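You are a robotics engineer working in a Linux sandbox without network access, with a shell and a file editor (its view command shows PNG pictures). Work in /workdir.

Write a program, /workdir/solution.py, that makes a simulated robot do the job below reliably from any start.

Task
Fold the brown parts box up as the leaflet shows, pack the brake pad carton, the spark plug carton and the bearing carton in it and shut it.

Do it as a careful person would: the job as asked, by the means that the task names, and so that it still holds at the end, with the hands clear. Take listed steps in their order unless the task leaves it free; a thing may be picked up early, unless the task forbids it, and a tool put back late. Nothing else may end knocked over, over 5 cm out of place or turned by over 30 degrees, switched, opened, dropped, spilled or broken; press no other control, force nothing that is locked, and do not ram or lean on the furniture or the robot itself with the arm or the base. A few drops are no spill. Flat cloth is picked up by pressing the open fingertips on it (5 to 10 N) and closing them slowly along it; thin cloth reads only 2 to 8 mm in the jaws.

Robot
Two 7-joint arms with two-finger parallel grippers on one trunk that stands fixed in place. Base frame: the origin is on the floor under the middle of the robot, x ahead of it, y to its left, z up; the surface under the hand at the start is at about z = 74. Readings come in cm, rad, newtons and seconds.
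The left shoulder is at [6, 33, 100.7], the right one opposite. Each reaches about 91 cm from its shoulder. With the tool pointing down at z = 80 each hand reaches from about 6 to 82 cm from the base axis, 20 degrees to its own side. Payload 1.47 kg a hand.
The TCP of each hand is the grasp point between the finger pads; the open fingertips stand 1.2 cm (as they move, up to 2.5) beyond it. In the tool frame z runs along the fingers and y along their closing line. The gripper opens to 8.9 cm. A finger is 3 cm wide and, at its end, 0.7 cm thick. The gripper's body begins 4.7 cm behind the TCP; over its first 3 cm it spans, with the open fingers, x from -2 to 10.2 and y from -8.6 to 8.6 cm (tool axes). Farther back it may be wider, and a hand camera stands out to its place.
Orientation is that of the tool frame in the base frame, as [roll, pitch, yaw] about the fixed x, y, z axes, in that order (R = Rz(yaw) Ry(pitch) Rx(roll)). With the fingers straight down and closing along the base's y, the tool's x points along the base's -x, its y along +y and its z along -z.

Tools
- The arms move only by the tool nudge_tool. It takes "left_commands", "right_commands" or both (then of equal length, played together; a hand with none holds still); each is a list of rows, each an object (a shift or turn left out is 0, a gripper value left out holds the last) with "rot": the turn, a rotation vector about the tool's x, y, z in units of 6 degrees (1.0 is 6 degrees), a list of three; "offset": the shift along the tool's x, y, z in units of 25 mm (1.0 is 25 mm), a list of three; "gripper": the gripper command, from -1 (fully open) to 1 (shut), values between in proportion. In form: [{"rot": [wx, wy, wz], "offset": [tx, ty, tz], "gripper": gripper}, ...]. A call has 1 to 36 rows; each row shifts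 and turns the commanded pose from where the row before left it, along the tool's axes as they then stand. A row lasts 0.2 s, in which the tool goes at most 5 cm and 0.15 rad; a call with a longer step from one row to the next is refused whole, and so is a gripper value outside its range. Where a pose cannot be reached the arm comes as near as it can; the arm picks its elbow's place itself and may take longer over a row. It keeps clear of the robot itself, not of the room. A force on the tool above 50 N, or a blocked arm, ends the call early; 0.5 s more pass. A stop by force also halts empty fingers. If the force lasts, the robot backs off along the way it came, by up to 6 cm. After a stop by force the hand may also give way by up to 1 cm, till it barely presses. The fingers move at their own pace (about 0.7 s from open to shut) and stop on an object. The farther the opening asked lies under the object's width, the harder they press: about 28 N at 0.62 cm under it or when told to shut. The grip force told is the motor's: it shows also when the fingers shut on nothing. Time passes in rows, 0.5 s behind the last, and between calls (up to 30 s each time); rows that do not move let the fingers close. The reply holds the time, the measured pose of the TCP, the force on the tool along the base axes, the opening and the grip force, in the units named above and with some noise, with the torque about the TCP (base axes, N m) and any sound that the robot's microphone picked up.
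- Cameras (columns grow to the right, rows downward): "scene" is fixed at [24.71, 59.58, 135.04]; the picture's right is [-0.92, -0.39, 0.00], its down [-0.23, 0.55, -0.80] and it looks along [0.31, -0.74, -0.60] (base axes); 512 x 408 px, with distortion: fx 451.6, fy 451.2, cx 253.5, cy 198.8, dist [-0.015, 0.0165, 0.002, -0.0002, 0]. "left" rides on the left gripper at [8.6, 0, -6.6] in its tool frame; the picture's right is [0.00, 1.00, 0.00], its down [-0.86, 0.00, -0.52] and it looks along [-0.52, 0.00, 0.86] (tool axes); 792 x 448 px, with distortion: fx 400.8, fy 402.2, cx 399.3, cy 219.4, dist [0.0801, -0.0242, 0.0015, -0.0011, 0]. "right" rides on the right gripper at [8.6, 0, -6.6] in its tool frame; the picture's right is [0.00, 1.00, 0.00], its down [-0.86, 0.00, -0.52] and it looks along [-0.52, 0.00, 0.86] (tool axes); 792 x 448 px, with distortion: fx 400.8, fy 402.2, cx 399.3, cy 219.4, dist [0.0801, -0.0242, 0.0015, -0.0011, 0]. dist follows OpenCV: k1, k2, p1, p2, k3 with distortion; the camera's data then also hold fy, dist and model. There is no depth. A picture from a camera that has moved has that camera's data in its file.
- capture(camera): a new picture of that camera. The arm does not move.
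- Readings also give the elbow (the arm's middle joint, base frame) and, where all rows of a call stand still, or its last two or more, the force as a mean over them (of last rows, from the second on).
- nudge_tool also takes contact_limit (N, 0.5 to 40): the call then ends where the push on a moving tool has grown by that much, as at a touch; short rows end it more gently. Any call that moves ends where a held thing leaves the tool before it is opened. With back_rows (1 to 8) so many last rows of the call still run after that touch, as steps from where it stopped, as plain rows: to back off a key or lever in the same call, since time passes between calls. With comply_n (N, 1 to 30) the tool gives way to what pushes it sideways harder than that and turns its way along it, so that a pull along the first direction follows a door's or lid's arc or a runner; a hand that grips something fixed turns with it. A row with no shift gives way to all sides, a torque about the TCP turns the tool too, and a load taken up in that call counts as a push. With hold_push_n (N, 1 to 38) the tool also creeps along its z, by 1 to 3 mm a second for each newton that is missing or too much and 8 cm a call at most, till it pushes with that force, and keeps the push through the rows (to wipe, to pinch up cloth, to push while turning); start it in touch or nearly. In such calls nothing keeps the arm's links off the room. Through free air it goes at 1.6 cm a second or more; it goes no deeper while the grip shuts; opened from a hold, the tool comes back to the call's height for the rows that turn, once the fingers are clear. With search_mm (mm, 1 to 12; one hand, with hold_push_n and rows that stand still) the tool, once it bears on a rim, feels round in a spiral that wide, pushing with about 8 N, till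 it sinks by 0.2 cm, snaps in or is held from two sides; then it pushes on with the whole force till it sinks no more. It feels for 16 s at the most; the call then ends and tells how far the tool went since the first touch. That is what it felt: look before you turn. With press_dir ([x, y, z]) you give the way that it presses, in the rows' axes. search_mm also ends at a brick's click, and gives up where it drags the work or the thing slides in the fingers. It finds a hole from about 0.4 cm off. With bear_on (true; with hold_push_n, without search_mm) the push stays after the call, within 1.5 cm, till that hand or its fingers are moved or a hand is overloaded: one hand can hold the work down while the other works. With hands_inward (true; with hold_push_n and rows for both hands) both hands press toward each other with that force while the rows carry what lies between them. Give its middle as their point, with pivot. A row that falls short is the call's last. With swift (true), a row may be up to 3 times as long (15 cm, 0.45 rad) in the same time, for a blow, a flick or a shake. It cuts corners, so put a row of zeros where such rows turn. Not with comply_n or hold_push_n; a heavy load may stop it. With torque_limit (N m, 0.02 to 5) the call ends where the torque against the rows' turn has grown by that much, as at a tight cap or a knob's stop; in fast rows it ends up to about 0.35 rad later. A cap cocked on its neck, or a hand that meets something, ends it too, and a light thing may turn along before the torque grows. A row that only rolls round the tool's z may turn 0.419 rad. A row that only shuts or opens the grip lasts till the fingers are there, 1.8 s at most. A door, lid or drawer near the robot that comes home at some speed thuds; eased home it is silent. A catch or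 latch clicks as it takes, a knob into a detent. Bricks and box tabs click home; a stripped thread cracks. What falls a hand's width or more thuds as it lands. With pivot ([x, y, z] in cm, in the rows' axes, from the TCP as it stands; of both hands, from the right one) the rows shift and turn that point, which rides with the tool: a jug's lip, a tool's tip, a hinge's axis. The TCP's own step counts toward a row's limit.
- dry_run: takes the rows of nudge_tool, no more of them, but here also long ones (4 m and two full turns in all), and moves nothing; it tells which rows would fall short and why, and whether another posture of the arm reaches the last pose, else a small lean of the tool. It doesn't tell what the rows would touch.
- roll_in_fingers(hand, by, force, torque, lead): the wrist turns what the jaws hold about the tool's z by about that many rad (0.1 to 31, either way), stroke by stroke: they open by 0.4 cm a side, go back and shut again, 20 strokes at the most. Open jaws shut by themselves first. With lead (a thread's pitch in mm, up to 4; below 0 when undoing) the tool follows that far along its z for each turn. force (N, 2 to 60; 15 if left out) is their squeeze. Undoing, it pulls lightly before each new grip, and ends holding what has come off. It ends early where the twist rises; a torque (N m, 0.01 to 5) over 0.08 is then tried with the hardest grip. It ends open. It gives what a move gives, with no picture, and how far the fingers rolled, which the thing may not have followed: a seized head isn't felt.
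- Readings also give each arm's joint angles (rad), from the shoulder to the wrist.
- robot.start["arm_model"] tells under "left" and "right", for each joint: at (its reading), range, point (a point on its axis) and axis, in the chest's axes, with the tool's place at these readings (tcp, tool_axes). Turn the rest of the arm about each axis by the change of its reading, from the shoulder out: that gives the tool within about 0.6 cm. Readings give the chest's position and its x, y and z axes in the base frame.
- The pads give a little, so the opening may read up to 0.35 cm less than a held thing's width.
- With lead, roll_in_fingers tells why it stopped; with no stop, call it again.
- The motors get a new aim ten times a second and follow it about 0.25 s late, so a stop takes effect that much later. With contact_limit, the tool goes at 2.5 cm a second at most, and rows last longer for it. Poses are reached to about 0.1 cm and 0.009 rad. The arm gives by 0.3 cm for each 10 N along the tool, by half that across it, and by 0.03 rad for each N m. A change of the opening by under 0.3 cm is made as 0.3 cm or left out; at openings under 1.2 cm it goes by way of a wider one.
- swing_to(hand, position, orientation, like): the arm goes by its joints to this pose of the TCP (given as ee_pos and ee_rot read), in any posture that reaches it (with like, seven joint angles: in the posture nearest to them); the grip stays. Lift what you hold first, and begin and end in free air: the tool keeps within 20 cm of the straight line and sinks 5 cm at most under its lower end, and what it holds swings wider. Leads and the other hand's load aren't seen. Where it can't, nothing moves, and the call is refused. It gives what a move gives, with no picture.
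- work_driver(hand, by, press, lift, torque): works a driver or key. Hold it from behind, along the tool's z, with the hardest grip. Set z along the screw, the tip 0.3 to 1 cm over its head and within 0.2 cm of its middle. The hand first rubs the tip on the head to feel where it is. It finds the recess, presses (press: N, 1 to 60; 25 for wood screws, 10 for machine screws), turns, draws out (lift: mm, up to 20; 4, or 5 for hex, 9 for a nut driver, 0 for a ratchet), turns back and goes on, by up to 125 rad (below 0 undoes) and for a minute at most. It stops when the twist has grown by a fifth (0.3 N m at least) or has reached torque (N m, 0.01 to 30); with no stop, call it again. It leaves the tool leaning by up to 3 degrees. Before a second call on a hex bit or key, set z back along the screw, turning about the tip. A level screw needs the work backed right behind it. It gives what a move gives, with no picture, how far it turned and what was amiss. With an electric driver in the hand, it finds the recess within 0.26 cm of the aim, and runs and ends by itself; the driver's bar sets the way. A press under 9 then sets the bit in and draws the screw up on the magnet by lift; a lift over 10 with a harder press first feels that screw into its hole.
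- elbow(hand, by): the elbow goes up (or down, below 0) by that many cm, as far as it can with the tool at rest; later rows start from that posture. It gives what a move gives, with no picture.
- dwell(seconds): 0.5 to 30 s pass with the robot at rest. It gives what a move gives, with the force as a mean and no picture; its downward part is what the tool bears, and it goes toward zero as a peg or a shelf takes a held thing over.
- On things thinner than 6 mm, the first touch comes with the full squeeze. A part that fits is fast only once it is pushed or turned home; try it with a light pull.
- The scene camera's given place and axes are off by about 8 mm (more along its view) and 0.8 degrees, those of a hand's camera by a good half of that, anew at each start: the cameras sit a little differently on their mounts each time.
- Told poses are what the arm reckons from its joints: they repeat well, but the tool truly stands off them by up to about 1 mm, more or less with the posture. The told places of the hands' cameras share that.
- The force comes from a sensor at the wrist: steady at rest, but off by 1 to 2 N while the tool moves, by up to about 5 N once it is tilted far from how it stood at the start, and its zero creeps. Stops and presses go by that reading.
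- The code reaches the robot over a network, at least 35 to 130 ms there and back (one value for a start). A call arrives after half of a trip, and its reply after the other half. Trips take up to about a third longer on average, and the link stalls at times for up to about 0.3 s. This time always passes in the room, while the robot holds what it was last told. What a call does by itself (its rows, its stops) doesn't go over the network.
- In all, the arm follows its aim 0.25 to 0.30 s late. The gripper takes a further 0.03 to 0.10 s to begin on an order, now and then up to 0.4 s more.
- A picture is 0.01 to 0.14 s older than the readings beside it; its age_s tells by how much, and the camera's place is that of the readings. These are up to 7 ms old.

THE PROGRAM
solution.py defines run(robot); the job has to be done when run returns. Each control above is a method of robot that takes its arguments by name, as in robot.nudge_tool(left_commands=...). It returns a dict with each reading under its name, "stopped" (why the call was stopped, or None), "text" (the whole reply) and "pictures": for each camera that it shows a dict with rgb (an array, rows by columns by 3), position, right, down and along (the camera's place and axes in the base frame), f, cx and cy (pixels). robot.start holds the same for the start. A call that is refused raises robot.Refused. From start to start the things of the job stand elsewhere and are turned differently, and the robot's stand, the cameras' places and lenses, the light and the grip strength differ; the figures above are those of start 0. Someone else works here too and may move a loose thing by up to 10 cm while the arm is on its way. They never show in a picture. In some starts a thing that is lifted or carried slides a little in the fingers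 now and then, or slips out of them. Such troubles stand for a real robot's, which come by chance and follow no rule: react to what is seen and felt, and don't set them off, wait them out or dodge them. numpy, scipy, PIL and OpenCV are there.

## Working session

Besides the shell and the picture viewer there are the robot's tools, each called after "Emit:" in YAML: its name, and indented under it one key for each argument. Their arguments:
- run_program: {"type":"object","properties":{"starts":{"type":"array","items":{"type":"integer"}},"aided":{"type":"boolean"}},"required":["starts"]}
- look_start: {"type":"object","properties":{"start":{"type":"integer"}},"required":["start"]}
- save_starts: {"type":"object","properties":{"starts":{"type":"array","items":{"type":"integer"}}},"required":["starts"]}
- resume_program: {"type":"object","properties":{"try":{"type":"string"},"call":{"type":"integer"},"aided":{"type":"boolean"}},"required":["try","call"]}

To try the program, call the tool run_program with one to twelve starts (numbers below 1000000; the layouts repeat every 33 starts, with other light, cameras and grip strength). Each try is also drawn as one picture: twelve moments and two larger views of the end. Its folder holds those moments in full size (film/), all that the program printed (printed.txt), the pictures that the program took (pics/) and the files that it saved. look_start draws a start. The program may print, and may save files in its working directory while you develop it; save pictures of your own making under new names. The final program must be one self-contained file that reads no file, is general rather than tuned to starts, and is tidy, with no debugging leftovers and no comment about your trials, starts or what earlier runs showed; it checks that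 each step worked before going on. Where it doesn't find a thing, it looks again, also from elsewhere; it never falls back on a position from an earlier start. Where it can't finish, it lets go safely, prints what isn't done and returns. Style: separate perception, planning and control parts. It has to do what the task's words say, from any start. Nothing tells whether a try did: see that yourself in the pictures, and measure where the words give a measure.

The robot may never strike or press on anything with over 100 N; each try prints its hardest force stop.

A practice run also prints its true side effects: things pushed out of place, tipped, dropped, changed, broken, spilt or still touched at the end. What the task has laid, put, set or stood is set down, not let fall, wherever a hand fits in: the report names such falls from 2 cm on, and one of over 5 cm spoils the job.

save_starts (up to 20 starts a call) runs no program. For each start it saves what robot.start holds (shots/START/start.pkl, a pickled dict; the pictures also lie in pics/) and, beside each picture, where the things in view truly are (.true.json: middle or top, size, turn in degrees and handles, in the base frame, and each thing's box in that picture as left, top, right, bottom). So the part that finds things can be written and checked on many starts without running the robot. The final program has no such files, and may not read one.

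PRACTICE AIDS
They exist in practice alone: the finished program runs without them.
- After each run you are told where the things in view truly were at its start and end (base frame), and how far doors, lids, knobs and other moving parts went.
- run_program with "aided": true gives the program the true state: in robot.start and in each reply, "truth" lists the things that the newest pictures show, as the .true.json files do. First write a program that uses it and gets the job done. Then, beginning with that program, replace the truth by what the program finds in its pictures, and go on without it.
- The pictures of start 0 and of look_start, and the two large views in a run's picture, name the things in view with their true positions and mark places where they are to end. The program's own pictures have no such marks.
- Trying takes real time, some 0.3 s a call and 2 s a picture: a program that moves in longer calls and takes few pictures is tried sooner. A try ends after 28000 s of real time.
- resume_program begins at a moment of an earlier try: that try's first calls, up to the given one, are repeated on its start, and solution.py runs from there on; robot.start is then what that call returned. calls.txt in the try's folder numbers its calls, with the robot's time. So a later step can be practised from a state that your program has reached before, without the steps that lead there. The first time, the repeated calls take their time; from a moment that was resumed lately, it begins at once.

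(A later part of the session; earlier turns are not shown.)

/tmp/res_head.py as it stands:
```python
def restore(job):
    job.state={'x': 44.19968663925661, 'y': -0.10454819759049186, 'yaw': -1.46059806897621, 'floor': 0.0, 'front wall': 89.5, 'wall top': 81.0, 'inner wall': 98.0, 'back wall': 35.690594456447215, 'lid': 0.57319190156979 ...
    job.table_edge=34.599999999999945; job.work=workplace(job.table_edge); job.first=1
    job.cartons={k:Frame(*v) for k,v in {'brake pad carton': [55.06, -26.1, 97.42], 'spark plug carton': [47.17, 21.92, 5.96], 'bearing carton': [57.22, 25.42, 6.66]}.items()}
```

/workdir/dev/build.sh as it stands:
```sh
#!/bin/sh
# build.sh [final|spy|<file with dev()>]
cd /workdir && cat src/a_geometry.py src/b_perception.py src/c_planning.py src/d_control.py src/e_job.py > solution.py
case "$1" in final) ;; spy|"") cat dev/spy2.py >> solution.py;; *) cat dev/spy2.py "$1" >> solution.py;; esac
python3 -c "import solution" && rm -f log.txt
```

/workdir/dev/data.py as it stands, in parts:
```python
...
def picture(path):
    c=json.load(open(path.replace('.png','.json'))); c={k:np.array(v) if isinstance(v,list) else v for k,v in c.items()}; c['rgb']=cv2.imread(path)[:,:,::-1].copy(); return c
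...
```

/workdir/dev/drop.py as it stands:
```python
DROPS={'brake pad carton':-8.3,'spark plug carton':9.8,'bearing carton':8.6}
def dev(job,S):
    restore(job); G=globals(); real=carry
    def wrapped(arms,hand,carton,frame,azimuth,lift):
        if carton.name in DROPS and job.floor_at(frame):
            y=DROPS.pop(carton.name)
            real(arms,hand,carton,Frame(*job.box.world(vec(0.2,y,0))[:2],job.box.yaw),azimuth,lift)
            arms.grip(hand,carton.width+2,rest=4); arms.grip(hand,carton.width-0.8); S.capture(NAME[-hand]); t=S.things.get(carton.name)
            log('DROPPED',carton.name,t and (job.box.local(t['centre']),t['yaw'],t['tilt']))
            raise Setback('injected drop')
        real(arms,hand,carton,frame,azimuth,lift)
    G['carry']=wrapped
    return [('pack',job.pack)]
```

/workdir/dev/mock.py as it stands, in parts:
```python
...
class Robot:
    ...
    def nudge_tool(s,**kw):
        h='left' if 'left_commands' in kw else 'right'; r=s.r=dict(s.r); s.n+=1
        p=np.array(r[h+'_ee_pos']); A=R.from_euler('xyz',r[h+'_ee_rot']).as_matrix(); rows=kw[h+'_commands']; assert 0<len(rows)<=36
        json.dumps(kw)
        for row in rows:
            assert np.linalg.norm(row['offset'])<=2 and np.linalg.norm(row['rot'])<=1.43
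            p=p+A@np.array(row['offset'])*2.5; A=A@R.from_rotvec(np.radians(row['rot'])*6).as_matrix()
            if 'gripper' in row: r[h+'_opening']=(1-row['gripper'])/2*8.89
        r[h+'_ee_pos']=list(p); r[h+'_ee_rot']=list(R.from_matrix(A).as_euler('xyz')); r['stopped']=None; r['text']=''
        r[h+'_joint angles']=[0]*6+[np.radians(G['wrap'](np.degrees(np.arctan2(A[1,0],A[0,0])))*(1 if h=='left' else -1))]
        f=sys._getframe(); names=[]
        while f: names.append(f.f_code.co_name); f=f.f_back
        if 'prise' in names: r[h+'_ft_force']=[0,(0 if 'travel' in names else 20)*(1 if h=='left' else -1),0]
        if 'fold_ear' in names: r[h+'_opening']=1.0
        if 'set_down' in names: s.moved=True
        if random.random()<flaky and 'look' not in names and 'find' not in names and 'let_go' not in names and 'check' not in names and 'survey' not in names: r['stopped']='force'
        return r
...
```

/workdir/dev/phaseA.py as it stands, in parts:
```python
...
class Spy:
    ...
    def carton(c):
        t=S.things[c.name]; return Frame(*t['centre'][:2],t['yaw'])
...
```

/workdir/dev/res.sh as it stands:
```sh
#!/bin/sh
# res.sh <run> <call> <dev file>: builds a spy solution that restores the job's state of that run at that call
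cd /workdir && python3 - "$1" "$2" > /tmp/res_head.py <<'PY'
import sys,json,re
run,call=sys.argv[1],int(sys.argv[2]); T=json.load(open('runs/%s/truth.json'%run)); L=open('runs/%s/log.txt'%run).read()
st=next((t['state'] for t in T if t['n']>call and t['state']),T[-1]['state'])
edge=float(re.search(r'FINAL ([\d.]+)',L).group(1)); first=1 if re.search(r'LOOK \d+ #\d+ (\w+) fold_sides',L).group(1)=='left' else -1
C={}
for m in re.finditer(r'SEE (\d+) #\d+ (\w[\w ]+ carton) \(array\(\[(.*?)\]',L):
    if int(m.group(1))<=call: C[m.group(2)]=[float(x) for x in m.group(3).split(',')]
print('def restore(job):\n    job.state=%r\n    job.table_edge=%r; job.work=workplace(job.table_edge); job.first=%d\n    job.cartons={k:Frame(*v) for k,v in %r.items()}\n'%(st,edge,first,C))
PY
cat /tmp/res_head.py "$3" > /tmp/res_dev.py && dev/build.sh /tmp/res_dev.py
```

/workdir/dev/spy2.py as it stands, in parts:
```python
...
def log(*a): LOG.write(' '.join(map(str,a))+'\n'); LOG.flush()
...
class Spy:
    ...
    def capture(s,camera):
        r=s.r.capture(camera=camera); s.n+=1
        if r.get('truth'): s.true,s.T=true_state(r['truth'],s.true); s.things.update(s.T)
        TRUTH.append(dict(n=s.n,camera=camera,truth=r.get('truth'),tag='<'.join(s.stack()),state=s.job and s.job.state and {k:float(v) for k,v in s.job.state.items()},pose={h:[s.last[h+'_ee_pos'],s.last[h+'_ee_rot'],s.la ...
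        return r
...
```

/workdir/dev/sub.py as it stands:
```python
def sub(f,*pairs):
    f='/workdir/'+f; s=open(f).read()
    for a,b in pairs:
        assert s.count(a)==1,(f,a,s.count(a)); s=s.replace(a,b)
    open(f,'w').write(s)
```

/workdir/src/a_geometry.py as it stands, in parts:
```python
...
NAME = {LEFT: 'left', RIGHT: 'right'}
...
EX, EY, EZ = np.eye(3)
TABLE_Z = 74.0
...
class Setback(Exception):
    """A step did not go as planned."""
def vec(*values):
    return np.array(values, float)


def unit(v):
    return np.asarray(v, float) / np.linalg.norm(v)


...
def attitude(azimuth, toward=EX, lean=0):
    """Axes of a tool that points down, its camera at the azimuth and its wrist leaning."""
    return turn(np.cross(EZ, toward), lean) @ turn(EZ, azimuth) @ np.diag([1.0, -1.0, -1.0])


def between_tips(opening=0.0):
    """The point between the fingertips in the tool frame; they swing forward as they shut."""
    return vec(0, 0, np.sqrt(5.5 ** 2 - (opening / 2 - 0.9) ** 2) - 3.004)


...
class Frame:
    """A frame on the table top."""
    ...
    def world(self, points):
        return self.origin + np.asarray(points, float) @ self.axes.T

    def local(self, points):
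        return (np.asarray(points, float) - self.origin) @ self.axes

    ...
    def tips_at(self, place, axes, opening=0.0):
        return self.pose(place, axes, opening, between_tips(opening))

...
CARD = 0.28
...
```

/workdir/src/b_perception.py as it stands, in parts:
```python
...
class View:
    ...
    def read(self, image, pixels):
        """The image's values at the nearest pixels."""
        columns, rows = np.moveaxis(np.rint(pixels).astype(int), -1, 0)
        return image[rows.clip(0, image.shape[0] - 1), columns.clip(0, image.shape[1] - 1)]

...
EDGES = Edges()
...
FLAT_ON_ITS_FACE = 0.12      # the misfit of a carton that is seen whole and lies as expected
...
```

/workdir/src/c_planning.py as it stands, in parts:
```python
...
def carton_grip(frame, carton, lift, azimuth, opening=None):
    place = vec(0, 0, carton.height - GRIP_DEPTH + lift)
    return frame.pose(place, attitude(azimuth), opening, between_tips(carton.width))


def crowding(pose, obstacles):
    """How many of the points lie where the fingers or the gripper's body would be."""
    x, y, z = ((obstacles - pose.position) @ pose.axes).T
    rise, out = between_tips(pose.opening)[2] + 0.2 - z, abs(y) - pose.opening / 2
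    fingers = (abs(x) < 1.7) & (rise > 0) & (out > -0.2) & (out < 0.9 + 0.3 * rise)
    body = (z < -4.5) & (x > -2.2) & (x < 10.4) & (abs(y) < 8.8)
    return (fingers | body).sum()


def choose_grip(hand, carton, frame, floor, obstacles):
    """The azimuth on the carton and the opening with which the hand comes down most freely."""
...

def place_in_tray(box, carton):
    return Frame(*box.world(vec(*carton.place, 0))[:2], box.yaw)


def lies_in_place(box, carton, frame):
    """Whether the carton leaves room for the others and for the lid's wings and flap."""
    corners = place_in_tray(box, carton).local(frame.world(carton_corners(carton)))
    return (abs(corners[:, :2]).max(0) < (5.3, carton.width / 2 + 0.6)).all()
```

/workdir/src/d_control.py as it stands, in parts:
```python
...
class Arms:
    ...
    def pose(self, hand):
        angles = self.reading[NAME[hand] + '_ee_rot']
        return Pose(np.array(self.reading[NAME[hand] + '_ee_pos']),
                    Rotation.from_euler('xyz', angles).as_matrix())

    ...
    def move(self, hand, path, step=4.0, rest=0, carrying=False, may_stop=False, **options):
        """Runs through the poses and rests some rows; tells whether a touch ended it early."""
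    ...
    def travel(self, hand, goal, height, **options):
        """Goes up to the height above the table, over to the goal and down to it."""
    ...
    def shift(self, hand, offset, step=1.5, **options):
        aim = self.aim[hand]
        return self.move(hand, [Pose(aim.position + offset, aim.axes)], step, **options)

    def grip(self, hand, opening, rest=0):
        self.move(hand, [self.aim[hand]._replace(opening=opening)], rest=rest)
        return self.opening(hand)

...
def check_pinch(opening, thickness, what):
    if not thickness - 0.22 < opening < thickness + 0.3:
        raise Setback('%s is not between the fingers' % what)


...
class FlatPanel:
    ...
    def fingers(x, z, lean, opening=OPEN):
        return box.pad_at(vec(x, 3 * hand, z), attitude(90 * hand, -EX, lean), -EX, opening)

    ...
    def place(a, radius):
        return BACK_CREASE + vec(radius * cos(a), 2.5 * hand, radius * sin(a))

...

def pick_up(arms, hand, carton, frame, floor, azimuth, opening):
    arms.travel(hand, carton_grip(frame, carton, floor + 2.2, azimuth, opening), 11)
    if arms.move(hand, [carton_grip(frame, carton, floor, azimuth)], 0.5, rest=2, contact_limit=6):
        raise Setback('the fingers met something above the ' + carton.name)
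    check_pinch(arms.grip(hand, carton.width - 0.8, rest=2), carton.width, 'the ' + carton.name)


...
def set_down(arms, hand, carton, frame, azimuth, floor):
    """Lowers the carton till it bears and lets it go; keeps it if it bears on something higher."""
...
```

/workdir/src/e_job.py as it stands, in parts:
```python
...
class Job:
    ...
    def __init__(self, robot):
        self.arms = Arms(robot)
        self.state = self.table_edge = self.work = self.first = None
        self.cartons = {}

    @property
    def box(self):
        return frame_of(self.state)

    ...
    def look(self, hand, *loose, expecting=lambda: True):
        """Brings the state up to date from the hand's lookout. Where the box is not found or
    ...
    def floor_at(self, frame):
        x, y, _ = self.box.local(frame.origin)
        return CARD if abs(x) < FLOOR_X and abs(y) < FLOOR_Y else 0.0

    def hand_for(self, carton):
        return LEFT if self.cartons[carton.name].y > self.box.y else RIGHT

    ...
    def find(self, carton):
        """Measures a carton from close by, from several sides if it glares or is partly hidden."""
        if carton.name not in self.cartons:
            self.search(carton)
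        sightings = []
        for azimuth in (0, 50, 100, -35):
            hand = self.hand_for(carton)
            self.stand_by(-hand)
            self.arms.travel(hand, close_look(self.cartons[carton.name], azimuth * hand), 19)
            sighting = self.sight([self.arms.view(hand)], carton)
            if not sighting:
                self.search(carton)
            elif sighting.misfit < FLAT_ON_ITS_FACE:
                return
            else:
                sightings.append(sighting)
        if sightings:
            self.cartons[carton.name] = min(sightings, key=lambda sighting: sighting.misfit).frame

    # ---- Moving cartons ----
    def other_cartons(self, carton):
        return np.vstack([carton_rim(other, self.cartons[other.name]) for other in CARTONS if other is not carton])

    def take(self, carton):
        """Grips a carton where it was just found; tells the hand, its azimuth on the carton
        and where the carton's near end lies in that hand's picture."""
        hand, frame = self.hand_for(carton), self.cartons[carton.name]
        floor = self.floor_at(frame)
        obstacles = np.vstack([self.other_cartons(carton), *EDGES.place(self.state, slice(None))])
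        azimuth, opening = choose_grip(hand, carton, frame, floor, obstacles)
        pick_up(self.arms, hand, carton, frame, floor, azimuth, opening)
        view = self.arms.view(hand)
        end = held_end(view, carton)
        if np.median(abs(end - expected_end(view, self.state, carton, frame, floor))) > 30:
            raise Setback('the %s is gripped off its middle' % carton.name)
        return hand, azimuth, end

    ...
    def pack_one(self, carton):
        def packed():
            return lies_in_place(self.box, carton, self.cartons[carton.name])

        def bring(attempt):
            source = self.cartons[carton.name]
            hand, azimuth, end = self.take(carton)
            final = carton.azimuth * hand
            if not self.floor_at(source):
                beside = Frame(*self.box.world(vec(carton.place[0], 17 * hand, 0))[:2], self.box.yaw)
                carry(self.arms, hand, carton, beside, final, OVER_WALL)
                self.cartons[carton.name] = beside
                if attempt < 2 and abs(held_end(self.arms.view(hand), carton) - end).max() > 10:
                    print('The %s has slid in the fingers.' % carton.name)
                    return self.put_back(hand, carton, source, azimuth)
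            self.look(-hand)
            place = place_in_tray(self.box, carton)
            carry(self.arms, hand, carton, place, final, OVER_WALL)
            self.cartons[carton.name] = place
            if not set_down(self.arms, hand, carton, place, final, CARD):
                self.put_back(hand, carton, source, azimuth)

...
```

```bash
cd /workdir; cp -r src /tmp/src_before_free; cat > /tmp/p.py <<'EOF'
exec(open('dev/sub.py').read())
sub('src/c_planning.py',('''    fingers = (abs(x) < 1.7) & (rise > 0) & (out > -0.2) & (out < 0.9 + 0.3 * rise)
''','''    fingers = (abs(x) < 1.7) & (rise > 0) & (out < 0.9 + 0.3 * rise)
'''),('''    """How many of the points lie where the fingers or the gripper's body would be."""''','''    """How many of the points lie between the fingers, in them or in the gripper's body."""'''),
('''def place_in_tray(box, carton):
''','''def way_out(frame, obstacles):
    """The direction that leads away from whatever stands nearest to a carton."""
    away = (frame.origin - obstacles[obstacles[:, 2] > TABLE_Z + 1]) * (1, 1, 0)
    return unit((away / (np.linalg.norm(away, axis=1, keepdims=True) + 0.5) ** 4).sum(0))


def place_in_tray(box, carton):
'''))
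sub('src/d_control.py',('''thickness + 0.3:''','''thickness + 0.2:'''),('''def pick_up(arms, hand''','''def draw_free(arms, hand, frame, azimuth, direction):
    """Draws a carton along with the fingertips on its top; one that leans or stands falls flat."""
    def tips(z):
        return frame.tips_at(0.4 * direction @ frame.axes + z * EZ, attitude(azimuth))

    arms.travel(hand, tips(9.5), 11)
    if arms.move(hand, [tips(1.5)], 0.5, contact_limit=3):
        arms.shift(hand, 3 * direction, 0.3, hold_push_n=4)
        arms.aim[hand] = arms.pose(hand)
    arms.shift(hand, 7 * EZ)


def pick_up(arms, hand'''))
sub('src/e_job.py',('''        self.cartons = {}
''','''        self.cartons, self.askew = {}, set()
'''),('''        sightings = []
        for azimuth''','''        self.askew.discard(carton.name)
        sightings = []
        for azimuth'''),('''            self.cartons[carton.name] = min(sightings, key=lambda sighting: sighting.misfit).frame
''','''            self.cartons[carton.name], misfit = min(sightings, key=lambda sighting: sighting.misfit)
            if misfit > 1.5 * FLAT_ON_ITS_FACE:
                self.askew.add(carton.name)
'''),('''    def take(self, carton):
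        """Grips a carton where it was just found; tells the hand, its azimuth on the carton
        and where the carton's near end lies in that hand's picture."""
        hand, frame = self.hand_for(carton), self.cartons[carton.name]
        floor = self.floor_at(frame)
        obstacles = np.vstack([self.other_cartons(carton), *EDGES.place(self.state, slice(None))])
        azimuth, opening = choose_grip(hand, carton, frame, floor, obstacles)
''','''    def obstacles(self, carton):
        return np.vstack([self.other_cartons(carton), *EDGES.place(self.state, slice(None))])

    def free(self, carton):
        """Draws out a carton that leans on something or leaves no room for the fingers."""
        hand, frame, obstacles = self.hand_for(carton), self.cartons[carton.name], self.obstacles(carton)
        floor = self.floor_at(frame)
        azimuth, opening = choose_grip(hand, carton, frame, floor, obstacles)
        if carton.name in self.askew or crowding(carton_grip(frame, carton, floor, azimuth, opening), obstacles):
            draw_free(self.arms, hand, frame, azimuth, way_out(frame, obstacles))
            self.find(carton)
            self.look(-self.hand_for(carton))

    def take(self, carton):
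        """Grips a carton where it was just found; tells the hand, its azimuth on the carton
        and where the carton's near end lies in that hand's picture."""
        self.free(carton)
        hand, frame = self.hand_for(carton), self.cartons[carton.name]
        floor = self.floor_at(frame)
        azimuth, opening = choose_grip(hand, carton, frame, floor, self.obstacles(carton))
'''),('''            source = self.cartons[carton.name]
            hand, azimuth, end = self.take(carton)
            final = carton.azimuth * hand
''','''            hand, azimuth, end = self.take(carton)
            source, final = self.cartons[carton.name], carton.azimuth * hand
'''))
sub('dev/mock.py',("        if 'set_down' in names: s.moved=True\n","        if 'press_wall_top' in names: r['text']='click'\n        if 'draw_free' in names and 'travel' in names: print('DRAW',[n for n in names if n in('park','pack_one')])\n"))
EOF
python3 /tmp/p.py; dev/build.sh final; for k in $(seq 0 19); do echo -n "$k: "; python3 dev/mock.py $k | tr '\n' ' '; echo; done
```

```text
0: The box is folded, packed and shut. calls 233 
1: The box is folded, packed and shut. calls 224 
2: The box is folded, packed and shut. calls 234 
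3: The box is folded, packed and shut. calls 213 
4: The box is folded, packed and shut. calls 233 
5: The box is folded, packed and shut. calls 224 
6: The box is folded, packed and shut. calls 234 
7: The box is folded, packed and shut. calls 223 
8: The box is folded, packed and shut. calls 224 
9: The box is folded, packed and shut. calls 234 
10: The box is folded, packed and shut. calls 233 
11: The box is folded, packed and shut. calls 234 
12: The box is folded, packed and shut. calls 213 
13: The box is folded, packed and shut. calls 233 
14: The box is folded, packed and shut. calls 213 
15: The box is folded, packed and shut. calls 213 
16: The box is folded, packed and shut. calls 224 
17: The box is folded, packed and shut. calls 244 
18: The box is folded, packed and shut. calls 224 
19: The box is folded, packed and shut. calls 233 
```

```bash
cd /workdir; sed -i "1s/.*/DROPS={'brake pad carton':-7.2,'spark plug carton':9.8,'bearing carton':10.6}/" dev/drop.py; dev/res.sh 044_start41 165 dev/drop.py
```

```text
(no output)
```

Emit:
resume_program:
  try: "044_start41"
  call: 165
  aided: true

```text
start 41: the program ran to its end; ended at 819 s after 195 calls; force stops 0; side effects: brake pad carton was let fall 3 cm into its place; picture: runs/046_start41/film.png
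truly, at the start (base frame, cm): brown parts box middle [56.1, 3.0, 74.1], turned -81.0 degrees; brake pad carton middle [55.1, -26.0, 75.3], turned 98.0 degrees; brown parts box inside top [56.2, 3.0, 74.3], turned -81.0 degrees; spark plug carton middle [47.2, 21.8, 75.2], turned -174.0 degrees; bearing carton middle [57.2, 25.4, 75.0], turned -85.0 degrees; brown parts box right front ear middle [48.3, -9.6, 74.1], turned to -0.0 degrees (shut 90.0, open 0.0); brown parts box left front ear middle [45.0, 12.8, 74.1], turned to -0.0 degrees (shut 90.0, open 0.0); brown parts box right side middle [57.7, -8.2, 74.1], turned to 0.0 degrees (shut 90.0, open 0.0); brown parts box inner wall middle [42.0, 0.9, 74.1], turned to 0.0 degrees (shut 90.0, open 0.0); brown parts box wall top middle [44.4, 1.2, 74.1], turned to -0.0 degrees (shut 90.0, open 0.0); brown parts box left side middle [54.4, 14.2, 74.1], turned to 0.0 degrees (shut 90.0, open 0.0); brown parts box front wall middle [46.8, 1.6, 74.1], turned to -0.0 degrees (shut 90.0, open 0.0); brown parts box left back ear middle [63.5, 15.5, 74.1], turned to 0.0 degrees (shut 90.0, open 0.0); brown parts box right back ear middle [66.9, -6.8, 74.1], turned to 0.0 degrees (shut 90.0, open 0.0); brown parts box back wall middle [65.3, 4.4, 74.1], turned to -0.0 degrees (shut 90.0, open 0.0)
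truly, at the end (base frame, cm): brown parts box middle [44.3, 0.3, 74.1], turned -92.0 degrees; brake pad carton middle [44.5, -4.6, 76.9], turned 178.0 degrees; brown parts box inside top [44.5, 0.3, 74.3], turned -92.0 degrees; spark plug carton middle [44.5, 2.2, 75.5], turned 180.0 degrees; bearing carton middle [44.8, 5.8, 75.3], turned 89.0 degrees; brown parts box left side middle [44.7, 9.5, 76.3], turned to 88.5 degrees (shut 90.0, open 0.0); brown parts box left back ear middle [51.3, 6.8, 76.3], turned to 92.1 degrees (shut 90.0, open 0.0); brown parts box wall top middle [37.5, 0.5, 78.5], turned to 81.1 degrees (shut 90.0, open 0.0); brown parts box left front ear middle [37.7, 7.0, 76.4], turned to 89.7 degrees (shut 90.0, open 0.0); brown parts box inner wall middle [37.9, 0.5, 76.4], turned to 97.9 degrees (shut 90.0, open 0.0); brown parts box front wall middle [37.2, 0.5, 76.3], turned to 89.4 degrees (shut 90.0, open 0.0); brown parts box back wall middle [53.3, 0.0, 75.3], turned to 32.0 degrees (shut 90.0, open 0.0); brown parts box left lid wing middle [60.5, 8.5, 81.4], turned to 88.6 degrees (shut 90.0, open 0.0); brown parts box right back ear middle [50.9, -6.7, 76.3], turned to 91.7 degrees (shut 90.0, open 0.0); brown parts box lid middle [60.8, -0.3, 79.9], turned to -0.6 degrees (shut 90.0, open 0.0); brown parts box right side middle [44.0, -8.9, 76.3], turned to 89.7 degrees (shut 90.0, open 0.0)
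truly, parts that move: brown parts box right front ear turns from 90 (shut) to 0 (open) degrees: -0 at the start, -0 to 89.5 on the way, 89.5 at the end; brown parts box left front ear turns from 90 (shut) to 0 (open) degrees: -0 at the start, -0 to 89.9 on the way, 89.7 at the end; brown parts box right side turns from 90 (shut) to 0 (open) degrees: 0 at the start, 0 to 89.8 on the way, 89.7 at the end; brown parts box inner wall turns from 90 (shut) to 0 (open) degrees: 0 at the start, 0 to 97.9 on the way, 97.9 at the end; brown parts box wall top turns from 90 (shut) to 0 (open) degrees: -0 at the start, -0 to 81.1 on the way, 81.1 at the end; brown parts box left side turns from 90 (shut) to 0 (open) degrees: 0 at the start, 0 to 89.8 on the way, 88.5 at the end; brown parts box front wall turns from 90 (shut) to 0 (open) degrees: -0 at the start, -0 to 89.4 on the way, 89.4 at the end; brown parts box left back ear turns from 90 (shut) to 0 (open) degrees: 0 at the start, 0 to 92.1 on the way, 92.1 at the end
Setback: injected drop.
Setback: injected drop.
Setback: the spark plug carton is not between the fingers.
Setback: the fingers met something above the spark plug carton.
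Setback: the spark plug carton is not between the fingers.
Setback: injected drop.
Setback: the fingers met something above the brake pad carton.
```

```bash
cd /workdir; cat > dev/pk.sh <<'EOF'
#!/bin/sh
# pk.sh <run>: the packing log from the first injected drop on, short
cat /workdir/runs/$1*/log.txt | grep -E "DROPPED|PRINT|SEE|draw_free|grip<pick_up|grip<set_down|LOST|FINAL|pick_up<take.*stopped" | sed -n '/DROPPED/,$p' | sed 's/  */ /g; s/ q \[[^]]*\]//; s/array//g; s/ carton//; s/stopped in row/STOP/' | cut -c1-${2:-110}
EOF
chmod +x dev/pk.sh; dev/pk.sh 046 | head -90
```

```text
DROPPED brake pad (([ 0.18, -5.15, 2.9 ]), 179.0, 90)
PRINT Setback: injected drop.
SEE 17 #5 brake pad (([43.24, -3.69, -6.09]), 'm0.45', ([-1.16, 1.51, -5.09])) 90
SEE 17 #5 brake pad (([43.36, -3.91, -6.43]), 'm0.41', ([-1.04, 1.29, -5.43])) 90
SEE 19 #6 brake pad (([43.56, -4.34, -5.11]), 'm0.40', ([-0.84, 0.86, -4.11])) 90
SEE 19 #6 brake pad (([ 43.62, -4.4 , 172.76]), 'm0.39', ([-0.78, 0.8 , -6.24])) 90
SEE 21 #7 brake pad (([ 44.63, -3.96, 181.54]), 'm0.33', ([0.23, 1.24, 2.54])) 90
SEE 21 #7 brake pad (([44.57, -4.12, 1.9 ]), 'm0.30', ([0.17, 1.08, 2.9 ])) 90
SEE 23 #8 brake pad (([ 43.14, -6.11, 186.11]), 'm0.44', ([-1.26, -0.91, 7.11])) 90
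SEE 23 #8 brake pad (([43.26, -6. , 6.09]), 'm0.42', ([-1.14, -0.8 , 7.09])) 90
SEE 27 #10 spark plug (([ 47.77, 21.77, 187.54]), 'm0.44', ([ 0.57, -0.03, 1.54])) 
SEE 29 #11 spark plug (([47.17, 22.13, 11.41]), 'm0.09', ([-0.03, 0.33, 5.41])) 
 32 540.1 l grip<pick_up<take [ 2.38 22.23 3.61] F [ 0.9 -0.2 0.8] op 2.42 18.0 
DROPPED spark plug (([ 0.32, 10.62, 1.2 ]), 177.0, 90)
PRINT Setback: injected drop.
SEE 44 #16 spark plug (([44.96, 10.8 , -2.45]), 'm0.06', ([0.16, 0.3 , 0.55])) 90
 46 555.2 l travel<draw_free<free [ 0.44 11.32 11.99] F [1. 0.2 0.6] op 0.0 20.3 
 47 559.2 l draw_free<free<take [ 0.49 11.36 4.81] F [0.4 0.2 1.8] op 0.0 20.4 ['STOP 17 (left hand): the forc
 48 561.9 l shift<draw_free<free [ 0.46 14.33 4.27] F [0.3 0.1 0.2] op 0.0 20.2 
 49 563.5 l shift<draw_free<free [ 0.46 14.25 11.25] F [ 0.2 -0.1 0.6] op 0.0 20.4 
SEE 51 #18 spark plug (([ 45.22, 10.8 , 174.46]), 'm0.23', ([ 0.32, 0.4 , -2.54])) 90
SEE 53 #19 spark plug (([ 45.05, 10.64, 177.12]), 'm0.08', ([0.15, 0.24, 0.12])) 90
 57 580.3 l grip<pick_up<take [ 0.6 10.72 3.71] F [ 1.1 -0.3 1.7] op 2.69 25.0 
PRINT Setback: the spark plug is not between the fingers.
SEE 62 #21 spark plug (([ 45.24, 11.06, 173.79]), 'm0.25', ([ 0.34, 0.36, -3.21])) 90
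SEE 64 #22 spark plug (([45.03, 10.85, -2.41]), 'm0.07', ([0.13, 0.15, 0.59])) 90
 66 594.8 l travel<draw_free<free [ 0.49 10.96 11.93] F [ 0.5 -0.1 0.4] op 0.0 19.4 
 67 598.9 l draw_free<free<take [ 0.48 10.95 4.8 ] F [0.2 0.2 1.1] op 0.0 20.0 ['STOP 17 (left hand): the forc
 68 601.5 l shift<draw_free<free [ 0.55 13.95 4.98] F [ 1.6 -0.2 5.4] op 0.0 20.3 
 69 603.1 l shift<draw_free<free [ 0.34 13.9 11.76] F [ 0.1 -0.5 0.7] op 0.0 19.9 
SEE 71 #24 spark plug (([45.27, 12.32, -4.09]), 'm0.07', ([ 0.27, 0.12, -1.09])) 90
 74 609.1 l pick_up<take<bring [ 0.59 12.32 4.19] F [0.7 0.5 3.8] op 5.11 0.5 ['STOP 6 (left hand): the force 
PRINT Setback: the fingers met something above the spark plug.
SEE 78 #26 spark plug (([ 45.31, 12.95, 176.56]), 'm0.07', ([ 0.21, 0.15, -0.44])) 90
 80 617.8 l travel<draw_free<free [ 0.52 12.83 11.93] F [0.3 0. 0.3] op 0.0 16.8 
 81 621.8 l draw_free<free<take [ 0.51 12.81 4.79] F [ 0.3 -0.3 1. ] op 0.0 16.7 ['STOP 17 (left hand): the fo
 82 624.4 l shift<draw_free<free [ 0.62 15.79 4.98] F [-1.7 -0.1 7.2] op 0.0 16.0 
 83 626.0 l shift<draw_free<free [ 0.52 15.78 11.73] F [0.5 0.1 0.4] op 0.0 17.0 
SEE 85 #28 spark plug (([ 45.56, 14.56, 176.59]), 'm0.06', ([ 0.16, 0.06, -0.41])) 90
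 89 633.8 l grip<pick_up<take [ 0.66 14.06 3.67] F [ 0.3 -0.1 0.3] op 1.56 0.0 
PRINT Setback: the spark plug is not between the fingers.
SEE 93 #30 spark plug None 90
SEE 97 #32 spark plug (([55.54, 14.18, -3.39]), 'm0.43', ([ 0.24, 0.28, -0.39])) 90
SEE 100 #33 spark plug (([55.4 , 14.11, -1.87]), 'm0.07', ([0.1 , 0.21, 1.13])) 90
 102 658.5 l travel<draw_free<free [10.52 14.53 11.94] F [0.2 0.2 0.3] op 0.0 19.7 
 103 662.5 l draw_free<free<take [10.54 14.64 4.79] F [0.4 0.5 0.8] op 0.0 19.3 ['STOP 17 (left hand): the for
 104 665.1 l shift<draw_free<free [10.34 17.53 4.65] F [0.5 0.4 0.2] op 0.0 19.6 
 105 666.9 l shift<draw_free<free [10.37 17.56 11.68] F [0.2 0.2 0.3] op 0.0 18.9 
SEE 107 #35 spark plug (([55.63, 14.77, -3.42]), 'm0.06', ([ 0.23, 0.17, -0.42])) 90
 111 674.7 l grip<pick_up<take [10.62 14.89 3.63] F [0.5 0.1 0.8] op 2.42 18.6 
 118 684.2 l grip<set_down<bring [0.21 1.45 3.92] F [ 0.3 0.3 -0.1] op 3.12 0.1 
SEE 121 #39 spark plug (([ 44.25, 2.02, 176.23]), 'm0.04', ([-0.05, 0.12, -0.77])) 90
SEE 121 #39 spark plug (([ 44.44, 2.01, 176.29]), 'm0.06', ([ 0.14, 0.11, -0.71])) 90
SEE 124 #41 bearing (([57.2 , 25.6 , 94.13]), 'm0.05', ([ 0. , 0.2 , -0.87])) 
 127 699.4 l grip<pick_up<take [11.52 25.75 2.94] F [1. 0.4 0.6] op 4.8 19.4 
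DROPPED bearing (([ 0.11, 15.4 , 1. ]), 93.0, 180)
PRINT Setback: injected drop.
SEE 139 #46 bearing (([45.09, 16.05, 3.24]), 'm0.07', ([-0.01, 0.15, 0.24])) 180
 143 723.4 l grip<pick_up<take [ 0.1 15.53 3.02] F [1.2 0.2 0.9] op 4.8 19.1 
 151 732.6 l grip<set_down<bring [0.28 5.49 3.32] F [0.3 0.5 0.2] op 5.54 0.1 
SEE 154 #51 bearing (([44.51, 5.97, 87.19]), 'm0.05', ([-0.19, 0.17, 0.19])) 180
SEE 154 #51 bearing (([44.64, 5.97, -2.82]), 'm0.08', ([-0.06, 0.17, 0.18])) 180
SEE 158 #53 brake pad (([42.61, -4.42, -3.48]), 'm0.62', ([-1.59, -0.02, -1.48])) 90
SEE 158 #53 brake pad (([42.75, -4.41, -3.53]), 'm0.62', ([-1.45, -0.01, -1.53])) 90
SEE 160 #54 brake pad (([43.5 , -3.44, -6.01]), 'm0.39', ([-0.7 , 0.96, -4.01])) 90
SEE 160 #54 brake pad (([ 43.56, -3.56, 171.38]), 'm0.36', ([-0.64, 0.84, -6.62])) 90
SEE 162 #55 brake pad (([44.5 , -3.17, 0.67]), 'm0.33', ([0.3 , 1.23, 2.67])) 90
SEE 162 #55 brake pad (([44.44, -3.33, 0.96]), 'm0.30', ([0.24, 1.07, 2.96])) 90
SEE 164 #56 brake pad (([42.87, -5.42, 1.14]), 'm0.42', ([-1.33, -1.02, 3.14])) 90
SEE 164 #56 brake pad (([ 42.99, -5.32, 181.32]), 'm0.41', ([-1.21, -0.92, 3.32])) 90
 165 761.5 r travel<draw_free<free [ 0.87 -4.23 11.92] F [-0. 0.7 -0.7] op 0.0 20.5 
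 166 764.2 r draw_free<free<take [ 0.79 -4.17 7.9 ] F [-0.2 0.4 0.3] op 0.0 18.7 ['STOP 10 (right hand): the f
 167 766.8 r shift<draw_free<free [ 2.22 -6.77 7.88] F [-3.6 1. 5.5] op 0.0 21.2 
 168 768.5 r shift<draw_free<free [ 2.26 -6.81 14.72] F [ 0.2 0.7 -0.6] op 0.0 20.4 
SEE 170 #57 brake pad (([42.86, -4.6 , -2.28]), 'm0.61', ([-1.64, -0.1 , -0.28])) 90
SEE 170 #57 brake pad (([42.99, -4.62, -2.29]), 'm0.61', ([-1.51, -0.12, -0.29])) 90
SEE 172 #58 brake pad (([43.74, -3.56, -5.89]), 'm0.39', ([-0.76, 0.94, -3.89])) 90
SEE 172 #58 brake pad (([43.81, -3.69, -6.23]), 'm0.36', ([-0.69, 0.81, -4.23])) 90
SEE 174 #59 brake pad (([44.68, -3.33, 1. ]), 'm0.33', ([0.18, 1.17, 3. ])) 90
SEE 174 #59 brake pad (([44.63, -3.49, 1.34]), 'm0.30', ([0.13, 1.01, 3.34])) 90
SEE 176 #60 brake pad (([43.07, -5.57, 1.75]), 'm0.40', ([-1.43, -1.07, 3.75])) 90
SEE 176 #60 brake pad (([ 43.19, -5.46, 181.97]), 'm0.39', ([-1.31, -0.96, 3.97])) 90
 179 787.8 r pick_up<take<bring [ 0.35 -4.03 4. ] F [ 0.2 0.9 -0.3] op 6.01 0.2 ['STOP 7 (right hand): the for
PRINT Setback: the fingers met something above the brake pad.
SEE 183 #62 brake pad (([42.86, -4.66, -2.47]), 'm0.60', ([-1.64, -0.06, -0.47])) 90
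SEE 183 #62 brake pad (([ 42.99, -4.57, 177.38]), 'm0.59', ([-1.51, 0.03, -0.62])) 90
SEE 185 #63 brake pad (([43.78, -3.62, -5.84]), 'm0.38', ([-0.72, 0.98, -3.84])) 90
SEE 185 #63 brake pad (([43.84, -3.74, -6.18]), 'm0.36', ([-0.66, 0.86, -4.18])) 90
SEE 187 #64 brake pad (([44.74, -3.33, 1.07]), 'm0.33', ([0.24, 1.27, 3.07])) 90
SEE 187 #64 brake pad (([44.68, -3.49, 1.39]), 'm0.30', ([0.18, 1.11, 3.39])) 90
```

```bash
cd /workdir; cat > /tmp/p.py <<'EOF'
exec(open('dev/sub.py').read())
sub('src/c_planning.py',('''    """How many of the points lie between the fingers, in them or in the gripper's body."""''','''    """How deep the points reach into the room that the fingers and the gripper's body need."""'''),
('''    rise, out = between_tips(pose.opening)[2] + 0.2 - z, abs(y) - pose.opening / 2
    fingers = (abs(x) < 1.7) & (rise > 0) & (out < 0.9 + 0.3 * rise)
''','''    rise = between_tips(pose.opening)[2] + 0.2 - z
    fingers = (abs(x) < 1.7) * (rise > 0) * np.maximum(pose.opening / 2 + 0.9 + 0.3 * rise - abs(y), 0)
'''),('''    return (fingers | body).sum()''','''    return (fingers + body).sum()'''))
sub('src/d_control.py',('''0.4 * direction @ frame.axes''','''0.2 * direction @ frame.axes'''),('''        arms.shift(hand, 3 * direction, 0.3, hold_push_n=4)
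        arms.aim[hand] = arms.pose(hand)
''','''        touch = arms.aim[hand]
        arms.move(hand, [touch] * 10 + [touch._replace(position=touch.position + 3.5 * direction)], 0.25, hold_push_n=5)
        arms.aim[hand] = arms.pose(hand)
'''))
sub('src/e_job.py',('''        self.cartons, self.askew = {}, set()
''','''        self.cartons, self.askew, self.laid_in = {}, set(), set()
'''),('''            return lies_in_place(self.box, carton, self.cartons[carton.name])
''','''            return carton.name in self.laid_in and lies_in_place(self.box, carton, self.cartons[carton.name])
'''),('''            hand, azimuth, end = self.take(carton)
            source''','''            self.laid_in.discard(carton.name)
            hand, azimuth, end = self.take(carton)
            source'''),('''            if not set_down(self.arms, hand, carton, place, final, CARD):
                self.put_back''','''            if set_down(self.arms, hand, carton, place, final, CARD):
                self.laid_in.add(carton.name)
            else:
                self.put_back'''))
EOF
python3 /tmp/p.py; dev/res.sh 044_start41 165 dev/drop.py
```

```text
(no output)
```

Emit:
resume_program:
  try: "044_start41"
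  call: 165
  aided: true

```text
start 41: the program ran to its end; ended at 792 s after 165 calls; force stops 0; side effects: brake pad carton was let fall 3 cm into its place; picture: runs/047_start41/film.png
truly, at the start (base frame, cm): brown parts box middle [56.1, 3.0, 74.1], turned -81.0 degrees; brake pad carton middle [55.1, -26.0, 75.3], turned 98.0 degrees; brown parts box inside top [56.2, 3.0, 74.3], turned -81.0 degrees; spark plug carton middle [47.2, 21.8, 75.2], turned -174.0 degrees; bearing carton middle [57.2, 25.4, 75.0], turned -85.0 degrees; brown parts box right front ear middle [48.3, -9.6, 74.1], turned to -0.0 degrees (shut 90.0, open 0.0); brown parts box left front ear middle [45.0, 12.8, 74.1], turned to -0.0 degrees (shut 90.0, open 0.0); brown parts box right side middle [57.7, -8.2, 74.1], turned to 0.0 degrees (shut 90.0, open 0.0); brown parts box inner wall middle [42.0, 0.9, 74.1], turned to 0.0 degrees (shut 90.0, open 0.0); brown parts box wall top middle [44.4, 1.2, 74.1], turned to -0.0 degrees (shut 90.0, open 0.0); brown parts box left side middle [54.4, 14.2, 74.1], turned to 0.0 degrees (shut 90.0, open 0.0); brown parts box front wall middle [46.8, 1.6, 74.1], turned to -0.0 degrees (shut 90.0, open 0.0); brown parts box left back ear middle [63.5, 15.5, 74.1], turned to 0.0 degrees (shut 90.0, open 0.0); brown parts box right back ear middle [66.9, -6.8, 74.1], turned to 0.0 degrees (shut 90.0, open 0.0); brown parts box back wall middle [65.3, 4.4, 74.1], turned to -0.0 degrees (shut 90.0, open 0.0)
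truly, at the end (base frame, cm): brown parts box middle [49.2, 1.0, 74.1], turned -91.0 degrees; brake pad carton middle [49.7, -3.5, 76.9], turned 178.0 degrees; brown parts box inside top [49.4, 1.0, 74.3], turned -91.0 degrees; spark plug carton middle [47.2, 21.8, 75.2], turned -174.0 degrees; bearing carton middle [57.2, 25.4, 75.0], turned -85.0 degrees; brown parts box wall top middle [42.3, 1.1, 78.5], turned to 81.1 degrees (shut 90.0, open 0.0); brown parts box right back ear middle [55.8, -5.8, 76.3], turned to 91.7 degrees (shut 90.0, open 0.0); brown parts box right side middle [49.0, -8.2, 76.3], turned to 89.6 degrees (shut 90.0, open 0.0); brown parts box inner wall middle [42.7, 1.1, 76.4], turned to 97.8 degrees (shut 90.0, open 0.0); brown parts box front wall middle [42.0, 1.1, 76.3], turned to 89.4 degrees (shut 90.0, open 0.0); brown parts box back wall middle [58.2, 0.8, 75.3], turned to 31.4 degrees (shut 90.0, open 0.0); brown parts box left back ear middle [56.0, 7.6, 76.3], turned to 92.1 degrees (shut 90.0, open 0.0); brown parts box right lid wing middle [65.0, -8.0, 81.3], turned to 89.7 degrees (shut 90.0, open 0.0); brown parts box left side middle [49.3, 10.2, 76.3], turned to 89.6 degrees (shut 90.0, open 0.0); brown parts box lid middle [65.8, 0.7, 79.8], turned to -0.9 degrees (shut 90.0, open 0.0); brown parts box left front ear middle [42.5, 7.6, 76.3], turned to 89.5 degrees (shut 90.0, open 0.0)
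truly, parts that move: brown parts box right front ear turns from 90 (shut) to 0 (open) degrees: -0 at the start, -0 to 89.5 on the way, 89.5 at the end; brown parts box left front ear turns from 90 (shut) to 0 (open) degrees: -0 at the start, -0 to 89.5 on the way, 89.5 at the end; brown parts box right side turns from 90 (shut) to 0 (open) degrees: 0 at the start, 0 to 89.8 on the way, 89.6 at the end; brown parts box inner wall turns from 90 (shut) to 0 (open) degrees: 0 at the start, 0 to 97.9 on the way, 97.8 at the end; brown parts box wall top turns from 90 (shut) to 0 (open) degrees: -0 at the start, -0 to 81.1 on the way, 81.1 at the end; brown parts box left side turns from 90 (shut) to 0 (open) degrees: 0 at the start, 0 to 89.7 on the way, 89.6 at the end; brown parts box front wall turns from 90 (shut) to 0 (open) degrees: -0 at the start, -0 to 89.4 on the way, 89.4 at the end; brown parts box left back ear turns from 90 (shut) to 0 (open) degrees: 0 at the start, 0 to 92.1 on the way, 92.1 at the end
Setback: injected drop.
Setback: the brake pad carton is not between the fingers.
Setback: the brake pad carton is not between the fingers.
Setback: the brake pad carton is not between the fingers.
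Setback: the brake pad carton is not between the fingers.
Setback: the brake pad carton is not between the fingers.
SETBACK pack it did not work in 6 attempts
```

```bash
cd /workdir; dev/pk.sh 047 | awk '/^SEE/{if(p!="")last=$0; else last=$0; p=1; next}{if(p){print last; p=0}; print}' | head -70
```

```text
DROPPED brake pad (([ 0.37, -4.84, 2.9 ]), 178.0, 90)
PRINT Setback: injected drop.
SEE 23 #8 brake pad (([43.41, -5.72, 3.08]), 'm0.42', ([-1.19, -0.82, 5.08])) 90
 25 524.3 r travel<draw_free<free [ 0.62 -3.64 11.96] F [-0.3 0.5 -0.4] op 0.0 19.9 
 26 527.0 r draw_free<free<take [ 0.69 -3.7 7.86] F [-0.2 0.2 0.5] op 0.0 20.5 ['STOP 11 (right hand): the for
 27 532.5 r draw_free<free<take [ 3.45 -1.46 7.08] F [-2. 0.8 4.1] op 0.0 20.7 
 28 534.1 r shift<draw_free<free [ 3.54 -1.63 13.83] F [-0.2 0.5 -0.2] op 0.0 20.0 
SEE 36 #13 brake pad (([44.77, -5.42, 2.47]), 'm0.44', ([-1.13, -0.82, 4.47])) 90
 40 555.2 r grip<pick_up<take [ 0.55 -3.77 3.82] F [ 0.2 -0.4 0. ] op 4.41 0.2 
PRINT Setback: the brake pad is not between the fingers.
SEE 50 #18 brake pad (([44.71, -5.25, 2.86]), 'm0.40', ([-1.19, -0.85, 4.86])) 90
 52 577.2 r travel<draw_free<free [ 0.72 -3.61 11.92] F [-0.3 0.4 -0.4] op 0.0 19.7 
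 53 579.8 r draw_free<free<take [ 0.64 -3.57 7.86] F [-0.7 0.1 0.7] op 0.0 20.2 ['STOP 10 (right hand): the fo
 54 585.3 r draw_free<free<take [ 3.37 -1.27 7. ] F [-2.6 0.9 3.1] op 0.0 20.5 
 55 586.9 r shift<draw_free<free [ 3.39 -1.46 13.79] F [-0.4 0.5 -0.7] op 0.0 20.2 
SEE 63 #23 brake pad (([45.93, -5.14, 2.43]), 'm0.42', ([-1.07, -0.84, 5.43])) 90
 67 607.8 r grip<pick_up<take [ 0.49 -3.81 3.79] F [ 0.2 -0.3 -0.5] op 4.37 1.0 
PRINT Setback: the brake pad is not between the fingers.
SEE 78 #28 brake pad (([45.87, -4.93, 2.99]), 'm0.41', ([-1.13, -0.83, 4.99])) 90
 80 631.2 r travel<draw_free<free [ 0.65 -3.67 11.98] F [-0. 0.4 -0.6] op 0.0 19.9 
 81 634.0 r draw_free<free<take [ 0.68 -3.68 7.89] F [-0.4 -0. 0.6] op 0.0 20.5 ['STOP 11 (right hand): the fo
 82 639.4 r draw_free<free<take [ 3.43 -1.35 7.01] F [-1.2 1.1 3.8] op 0.0 20.5 
 83 641.0 r shift<draw_free<free [ 3.45 -1.5 13.8 ] F [-0.2 0.5 -0.7] op 0.0 20.7 
SEE 91 #33 brake pad (([ 47. , -4.93, 182.63]), 'm0.43', ([-1.1 , -0.73, 5.63])) 90
 95 661.9 r grip<pick_up<take [ 0.53 -3.63 3.77] F [-0. 0.5 -0.7] op 4.41 0.0 
PRINT Setback: the brake pad is not between the fingers.
SEE 105 #38 brake pad (([47.01, -4.58, 3.1 ]), 'm0.43', ([-1.09, -0.78, 5.1 ])) 90
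 107 683.9 r travel<draw_free<free [ 0.7 -3.58 11.96] F [-0. 0.5 -0.7] op 0.0 20.3 
 108 686.6 r draw_free<free<take [ 0.7 -3.61 7.89] F [ 0.1 0.6 -0.2] op 0.0 20.4 ['STOP 11 (right hand): the f
 109 692.1 r draw_free<free<take [ 3.49 -1.33 6.08] F [-0.2 0.6 -0.6] op 0.0 20.2 
 110 693.7 r shift<draw_free<free [ 3.49 -1.31 13.1 ] F [-0.2 0.5 -0.7] op 0.0 20.2 
SEE 118 #43 brake pad (([47.33, -4.6 , 2.6 ]), 'm0.41', ([-1.17, -0.8 , 4.6 ])) 90
 122 714.8 r grip<pick_up<take [ 0.62 -3.72 3.85] F [ 0.1 0.3 -0.7] op 4.41 0.2 
PRINT Setback: the brake pad is not between the fingers.
SEE 132 #48 brake pad (([ 47.39, -4.4 , 183.19]), 'm0.44', ([-1.11, -0.8 , 5.19])) 90
 134 736.9 r travel<draw_free<free [ 0.64 -3.54 11.95] F [ 0.1 0.8 -0.7] op 0.0 20.1 
 135 739.6 r draw_free<free<take [ 0.7 -3.53 7.87] F [-0. 0.8 -0.3] op 0.0 20.4 ['STOP 11 (right hand): the fo
 136 745.1 r draw_free<free<take [ 3.39 -1.19 7. ] F [-2. 1.5 4. ] op 0.0 19.9 
 137 746.9 r shift<draw_free<free [ 3.43 -1.35 13.76] F [-0. 0.8 -0.9] op 0.0 20.9 
SEE 145 #53 brake pad (([48.66, -4.39, 2.78]), 'm0.43', ([-1.04, -0.79, 5.78])) 90
 149 768.0 r grip<pick_up<take [ 0.6 -3.66 3.9 ] F [ 0.3 -0.1 -0.4] op 4.41 0.2 
PRINT Setback: the brake pad is not between the fingers.
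SEE 160 #58 brake pad (([ 48.62, -4.19, 185.47]), 'm0.44', ([-1.08, -0.69, 7.47])) 90
PRINT SETBACK pack it did not work in 6 attempts
FINAL 34.599999999999945 {x: np.float64(49.2), y: np.float64(1.0), yaw: np.float64(-0.9), floor: 0.0, front wa
```

```bash
cd /workdir; cat > dev/drop.py <<'EOF'
def dev(job,S):
    restore(job); G=globals(); real=carry
    def on_bearing():
        b=job.cartons['bearing carton']; return Frame(b.x-3.6,b.y+0.5,job.box.yaw)
    DROPS={'spark plug carton':[on_bearing,lambda:Frame(*job.box.world(vec(0.2,9.8,0))[:2],job.box.yaw)]}
    def wrapped(arms,hand,carton,frame,azimuth,lift):
        if DROPS.get(carton.name) and job.floor_at(frame):
            place=DROPS[carton.name].pop(0)(); job.cartons[carton.name]=place
            real(arms,hand,carton,place,azimuth,lift)
            arms.grip(hand,carton.width+2,rest=4); arms.grip(hand,carton.width-0.8); S.capture(NAME[hand]); t=S.things.get(carton.name)
            log('DROPPED',carton.name,t and (job.box.local(t['centre']),t['yaw'],t['tilt']))
            raise Setback('injected drop')
        real(arms,hand,carton,frame,azimuth,lift)
    G['carry']=wrapped
    return [('pack',job.pack)]
EOF
dev/res.sh 044_start41 165 dev/drop.py
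```

```text
(no output)
```

Emit:
resume_program:
  try: "044_start41"
  call: 165
  aided: true

```text
start 41: the program ran to its end; ended at 613 s after 92 calls; force stops 0; side effects: none; picture: runs/048_start41/film.png
truly, at the start (base frame, cm): brown parts box middle [56.1, 3.0, 74.1], turned -81.0 degrees; brake pad carton middle [55.1, -26.0, 75.3], turned 98.0 degrees; brown parts box inside top [56.2, 3.0, 74.3], turned -81.0 degrees; spark plug carton middle [47.2, 21.8, 75.2], turned -174.0 degrees; bearing carton middle [57.2, 25.4, 75.0], turned -85.0 degrees; brown parts box right front ear middle [48.3, -9.6, 74.1], turned to -0.0 degrees (shut 90.0, open 0.0); brown parts box left front ear middle [45.0, 12.8, 74.1], turned to -0.0 degrees (shut 90.0, open 0.0); brown parts box right side middle [57.7, -8.2, 74.1], turned to 0.0 degrees (shut 90.0, open 0.0); brown parts box inner wall middle [42.0, 0.9, 74.1], turned to 0.0 degrees (shut 90.0, open 0.0); brown parts box wall top middle [44.4, 1.2, 74.1], turned to -0.0 degrees (shut 90.0, open 0.0); brown parts box left side middle [54.4, 14.2, 74.1], turned to 0.0 degrees (shut 90.0, open 0.0); brown parts box front wall middle [46.8, 1.6, 74.1], turned to -0.0 degrees (shut 90.0, open 0.0); brown parts box left back ear middle [63.5, 15.5, 74.1], turned to 0.0 degrees (shut 90.0, open 0.0); brown parts box right back ear middle [66.9, -6.8, 74.1], turned to 0.0 degrees (shut 90.0, open 0.0); brown parts box back wall middle [65.3, 4.4, 74.1], turned to -0.0 degrees (shut 90.0, open 0.0)
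truly, at the end (base frame, cm): brown parts box middle [44.3, -0.1, 74.1], turned -91.0 degrees; brake pad carton middle [44.5, -4.4, 75.6], turned 179.0 degrees; brown parts box inside top [44.5, -0.1, 74.3], turned -91.0 degrees; spark plug carton middle [52.0, 24.4, 76.4], turned -178.0 degrees; bearing carton middle [57.3, 25.5, 75.0], turned -86.0 degrees; brown parts box right lid wing middle [59.5, -9.2, 82.0], turned to 89.7 degrees (shut 90.0, open 0.0); brown parts box left lid wing middle [59.9, 8.2, 82.0], turned to 88.7 degrees (shut 90.0, open 0.0); brown parts box right side middle [44.1, -9.3, 76.3], turned to 89.8 degrees (shut 90.0, open 0.0); brown parts box right back ear middle [50.9, -7.0, 76.3], turned to 91.8 degrees (shut 90.0, open 0.0); brown parts box left side middle [44.5, 9.0, 76.3], turned to 89.7 degrees (shut 90.0, open 0.0); brown parts box left back ear middle [51.2, 6.4, 76.3], turned to 92.1 degrees (shut 90.0, open 0.0); brown parts box lid middle [60.4, -0.5, 80.5], turned to 0.3 degrees (shut 90.0, open 0.0); brown parts box lid flap middle [65.5, -0.7, 86.1], turned to 63.3 degrees (shut 90.0, open 0.0); brown parts box wall top middle [37.5, 0.0, 78.5], turned to 81.0 degrees (shut 90.0, open 0.0); brown parts box back wall middle [53.2, -0.3, 75.4], turned to 35.2 degrees (shut 90.0, open 0.0); brown parts box inner wall middle [37.8, 0.0, 76.4], turned to 97.9 degrees (shut 90.0, open 0.0)
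truly, parts that move: brown parts box right front ear turns from 90 (shut) to 0 (open) degrees: -0 at the start, -0 to 89.5 on the way, 89.5 at the end; brown parts box left front ear turns from 90 (shut) to 0 (open) degrees: -0 at the start, -0 to -0 on the way, -0 at the end; brown parts box right side turns from 90 (shut) to 0 (open) degrees: 0 at the start, 0 to 89.8 on the way, 89.8 at the end; brown parts box inner wall turns from 90 (shut) to 0 (open) degrees: 0 at the start, 0 to 97.9 on the way, 97.9 at the end; brown parts box wall top turns from 90 (shut) to 0 (open) degrees: -0 at the start, -0 to 81 on the way, 81 at the end; brown parts box left side turns from 90 (shut) to 0 (open) degrees: 0 at the start, 0 to 89.7 on the way, 89.7 at the end; brown parts box front wall turns from 90 (shut) to 0 (open) degrees: -0 at the start, -0 to 89.4 on the way, 89.4 at the end; brown parts box left back ear turns from 90 (shut) to 0 (open) degrees: 0 at the start, 0 to 92.1 on the way, 92.1 at the end
Setback: injected drop.
Setback: the spark plug carton is gripped off its middle.
Setback: the spark plug carton is gripped off its middle.
Setback: the spark plug carton is gripped off its middle.
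Setback: the spark plug carton is gripped off its middle.
Setback: the spark plug carton is gripped off its middle.
SETBACK pack it did not work in 6 attempts
```

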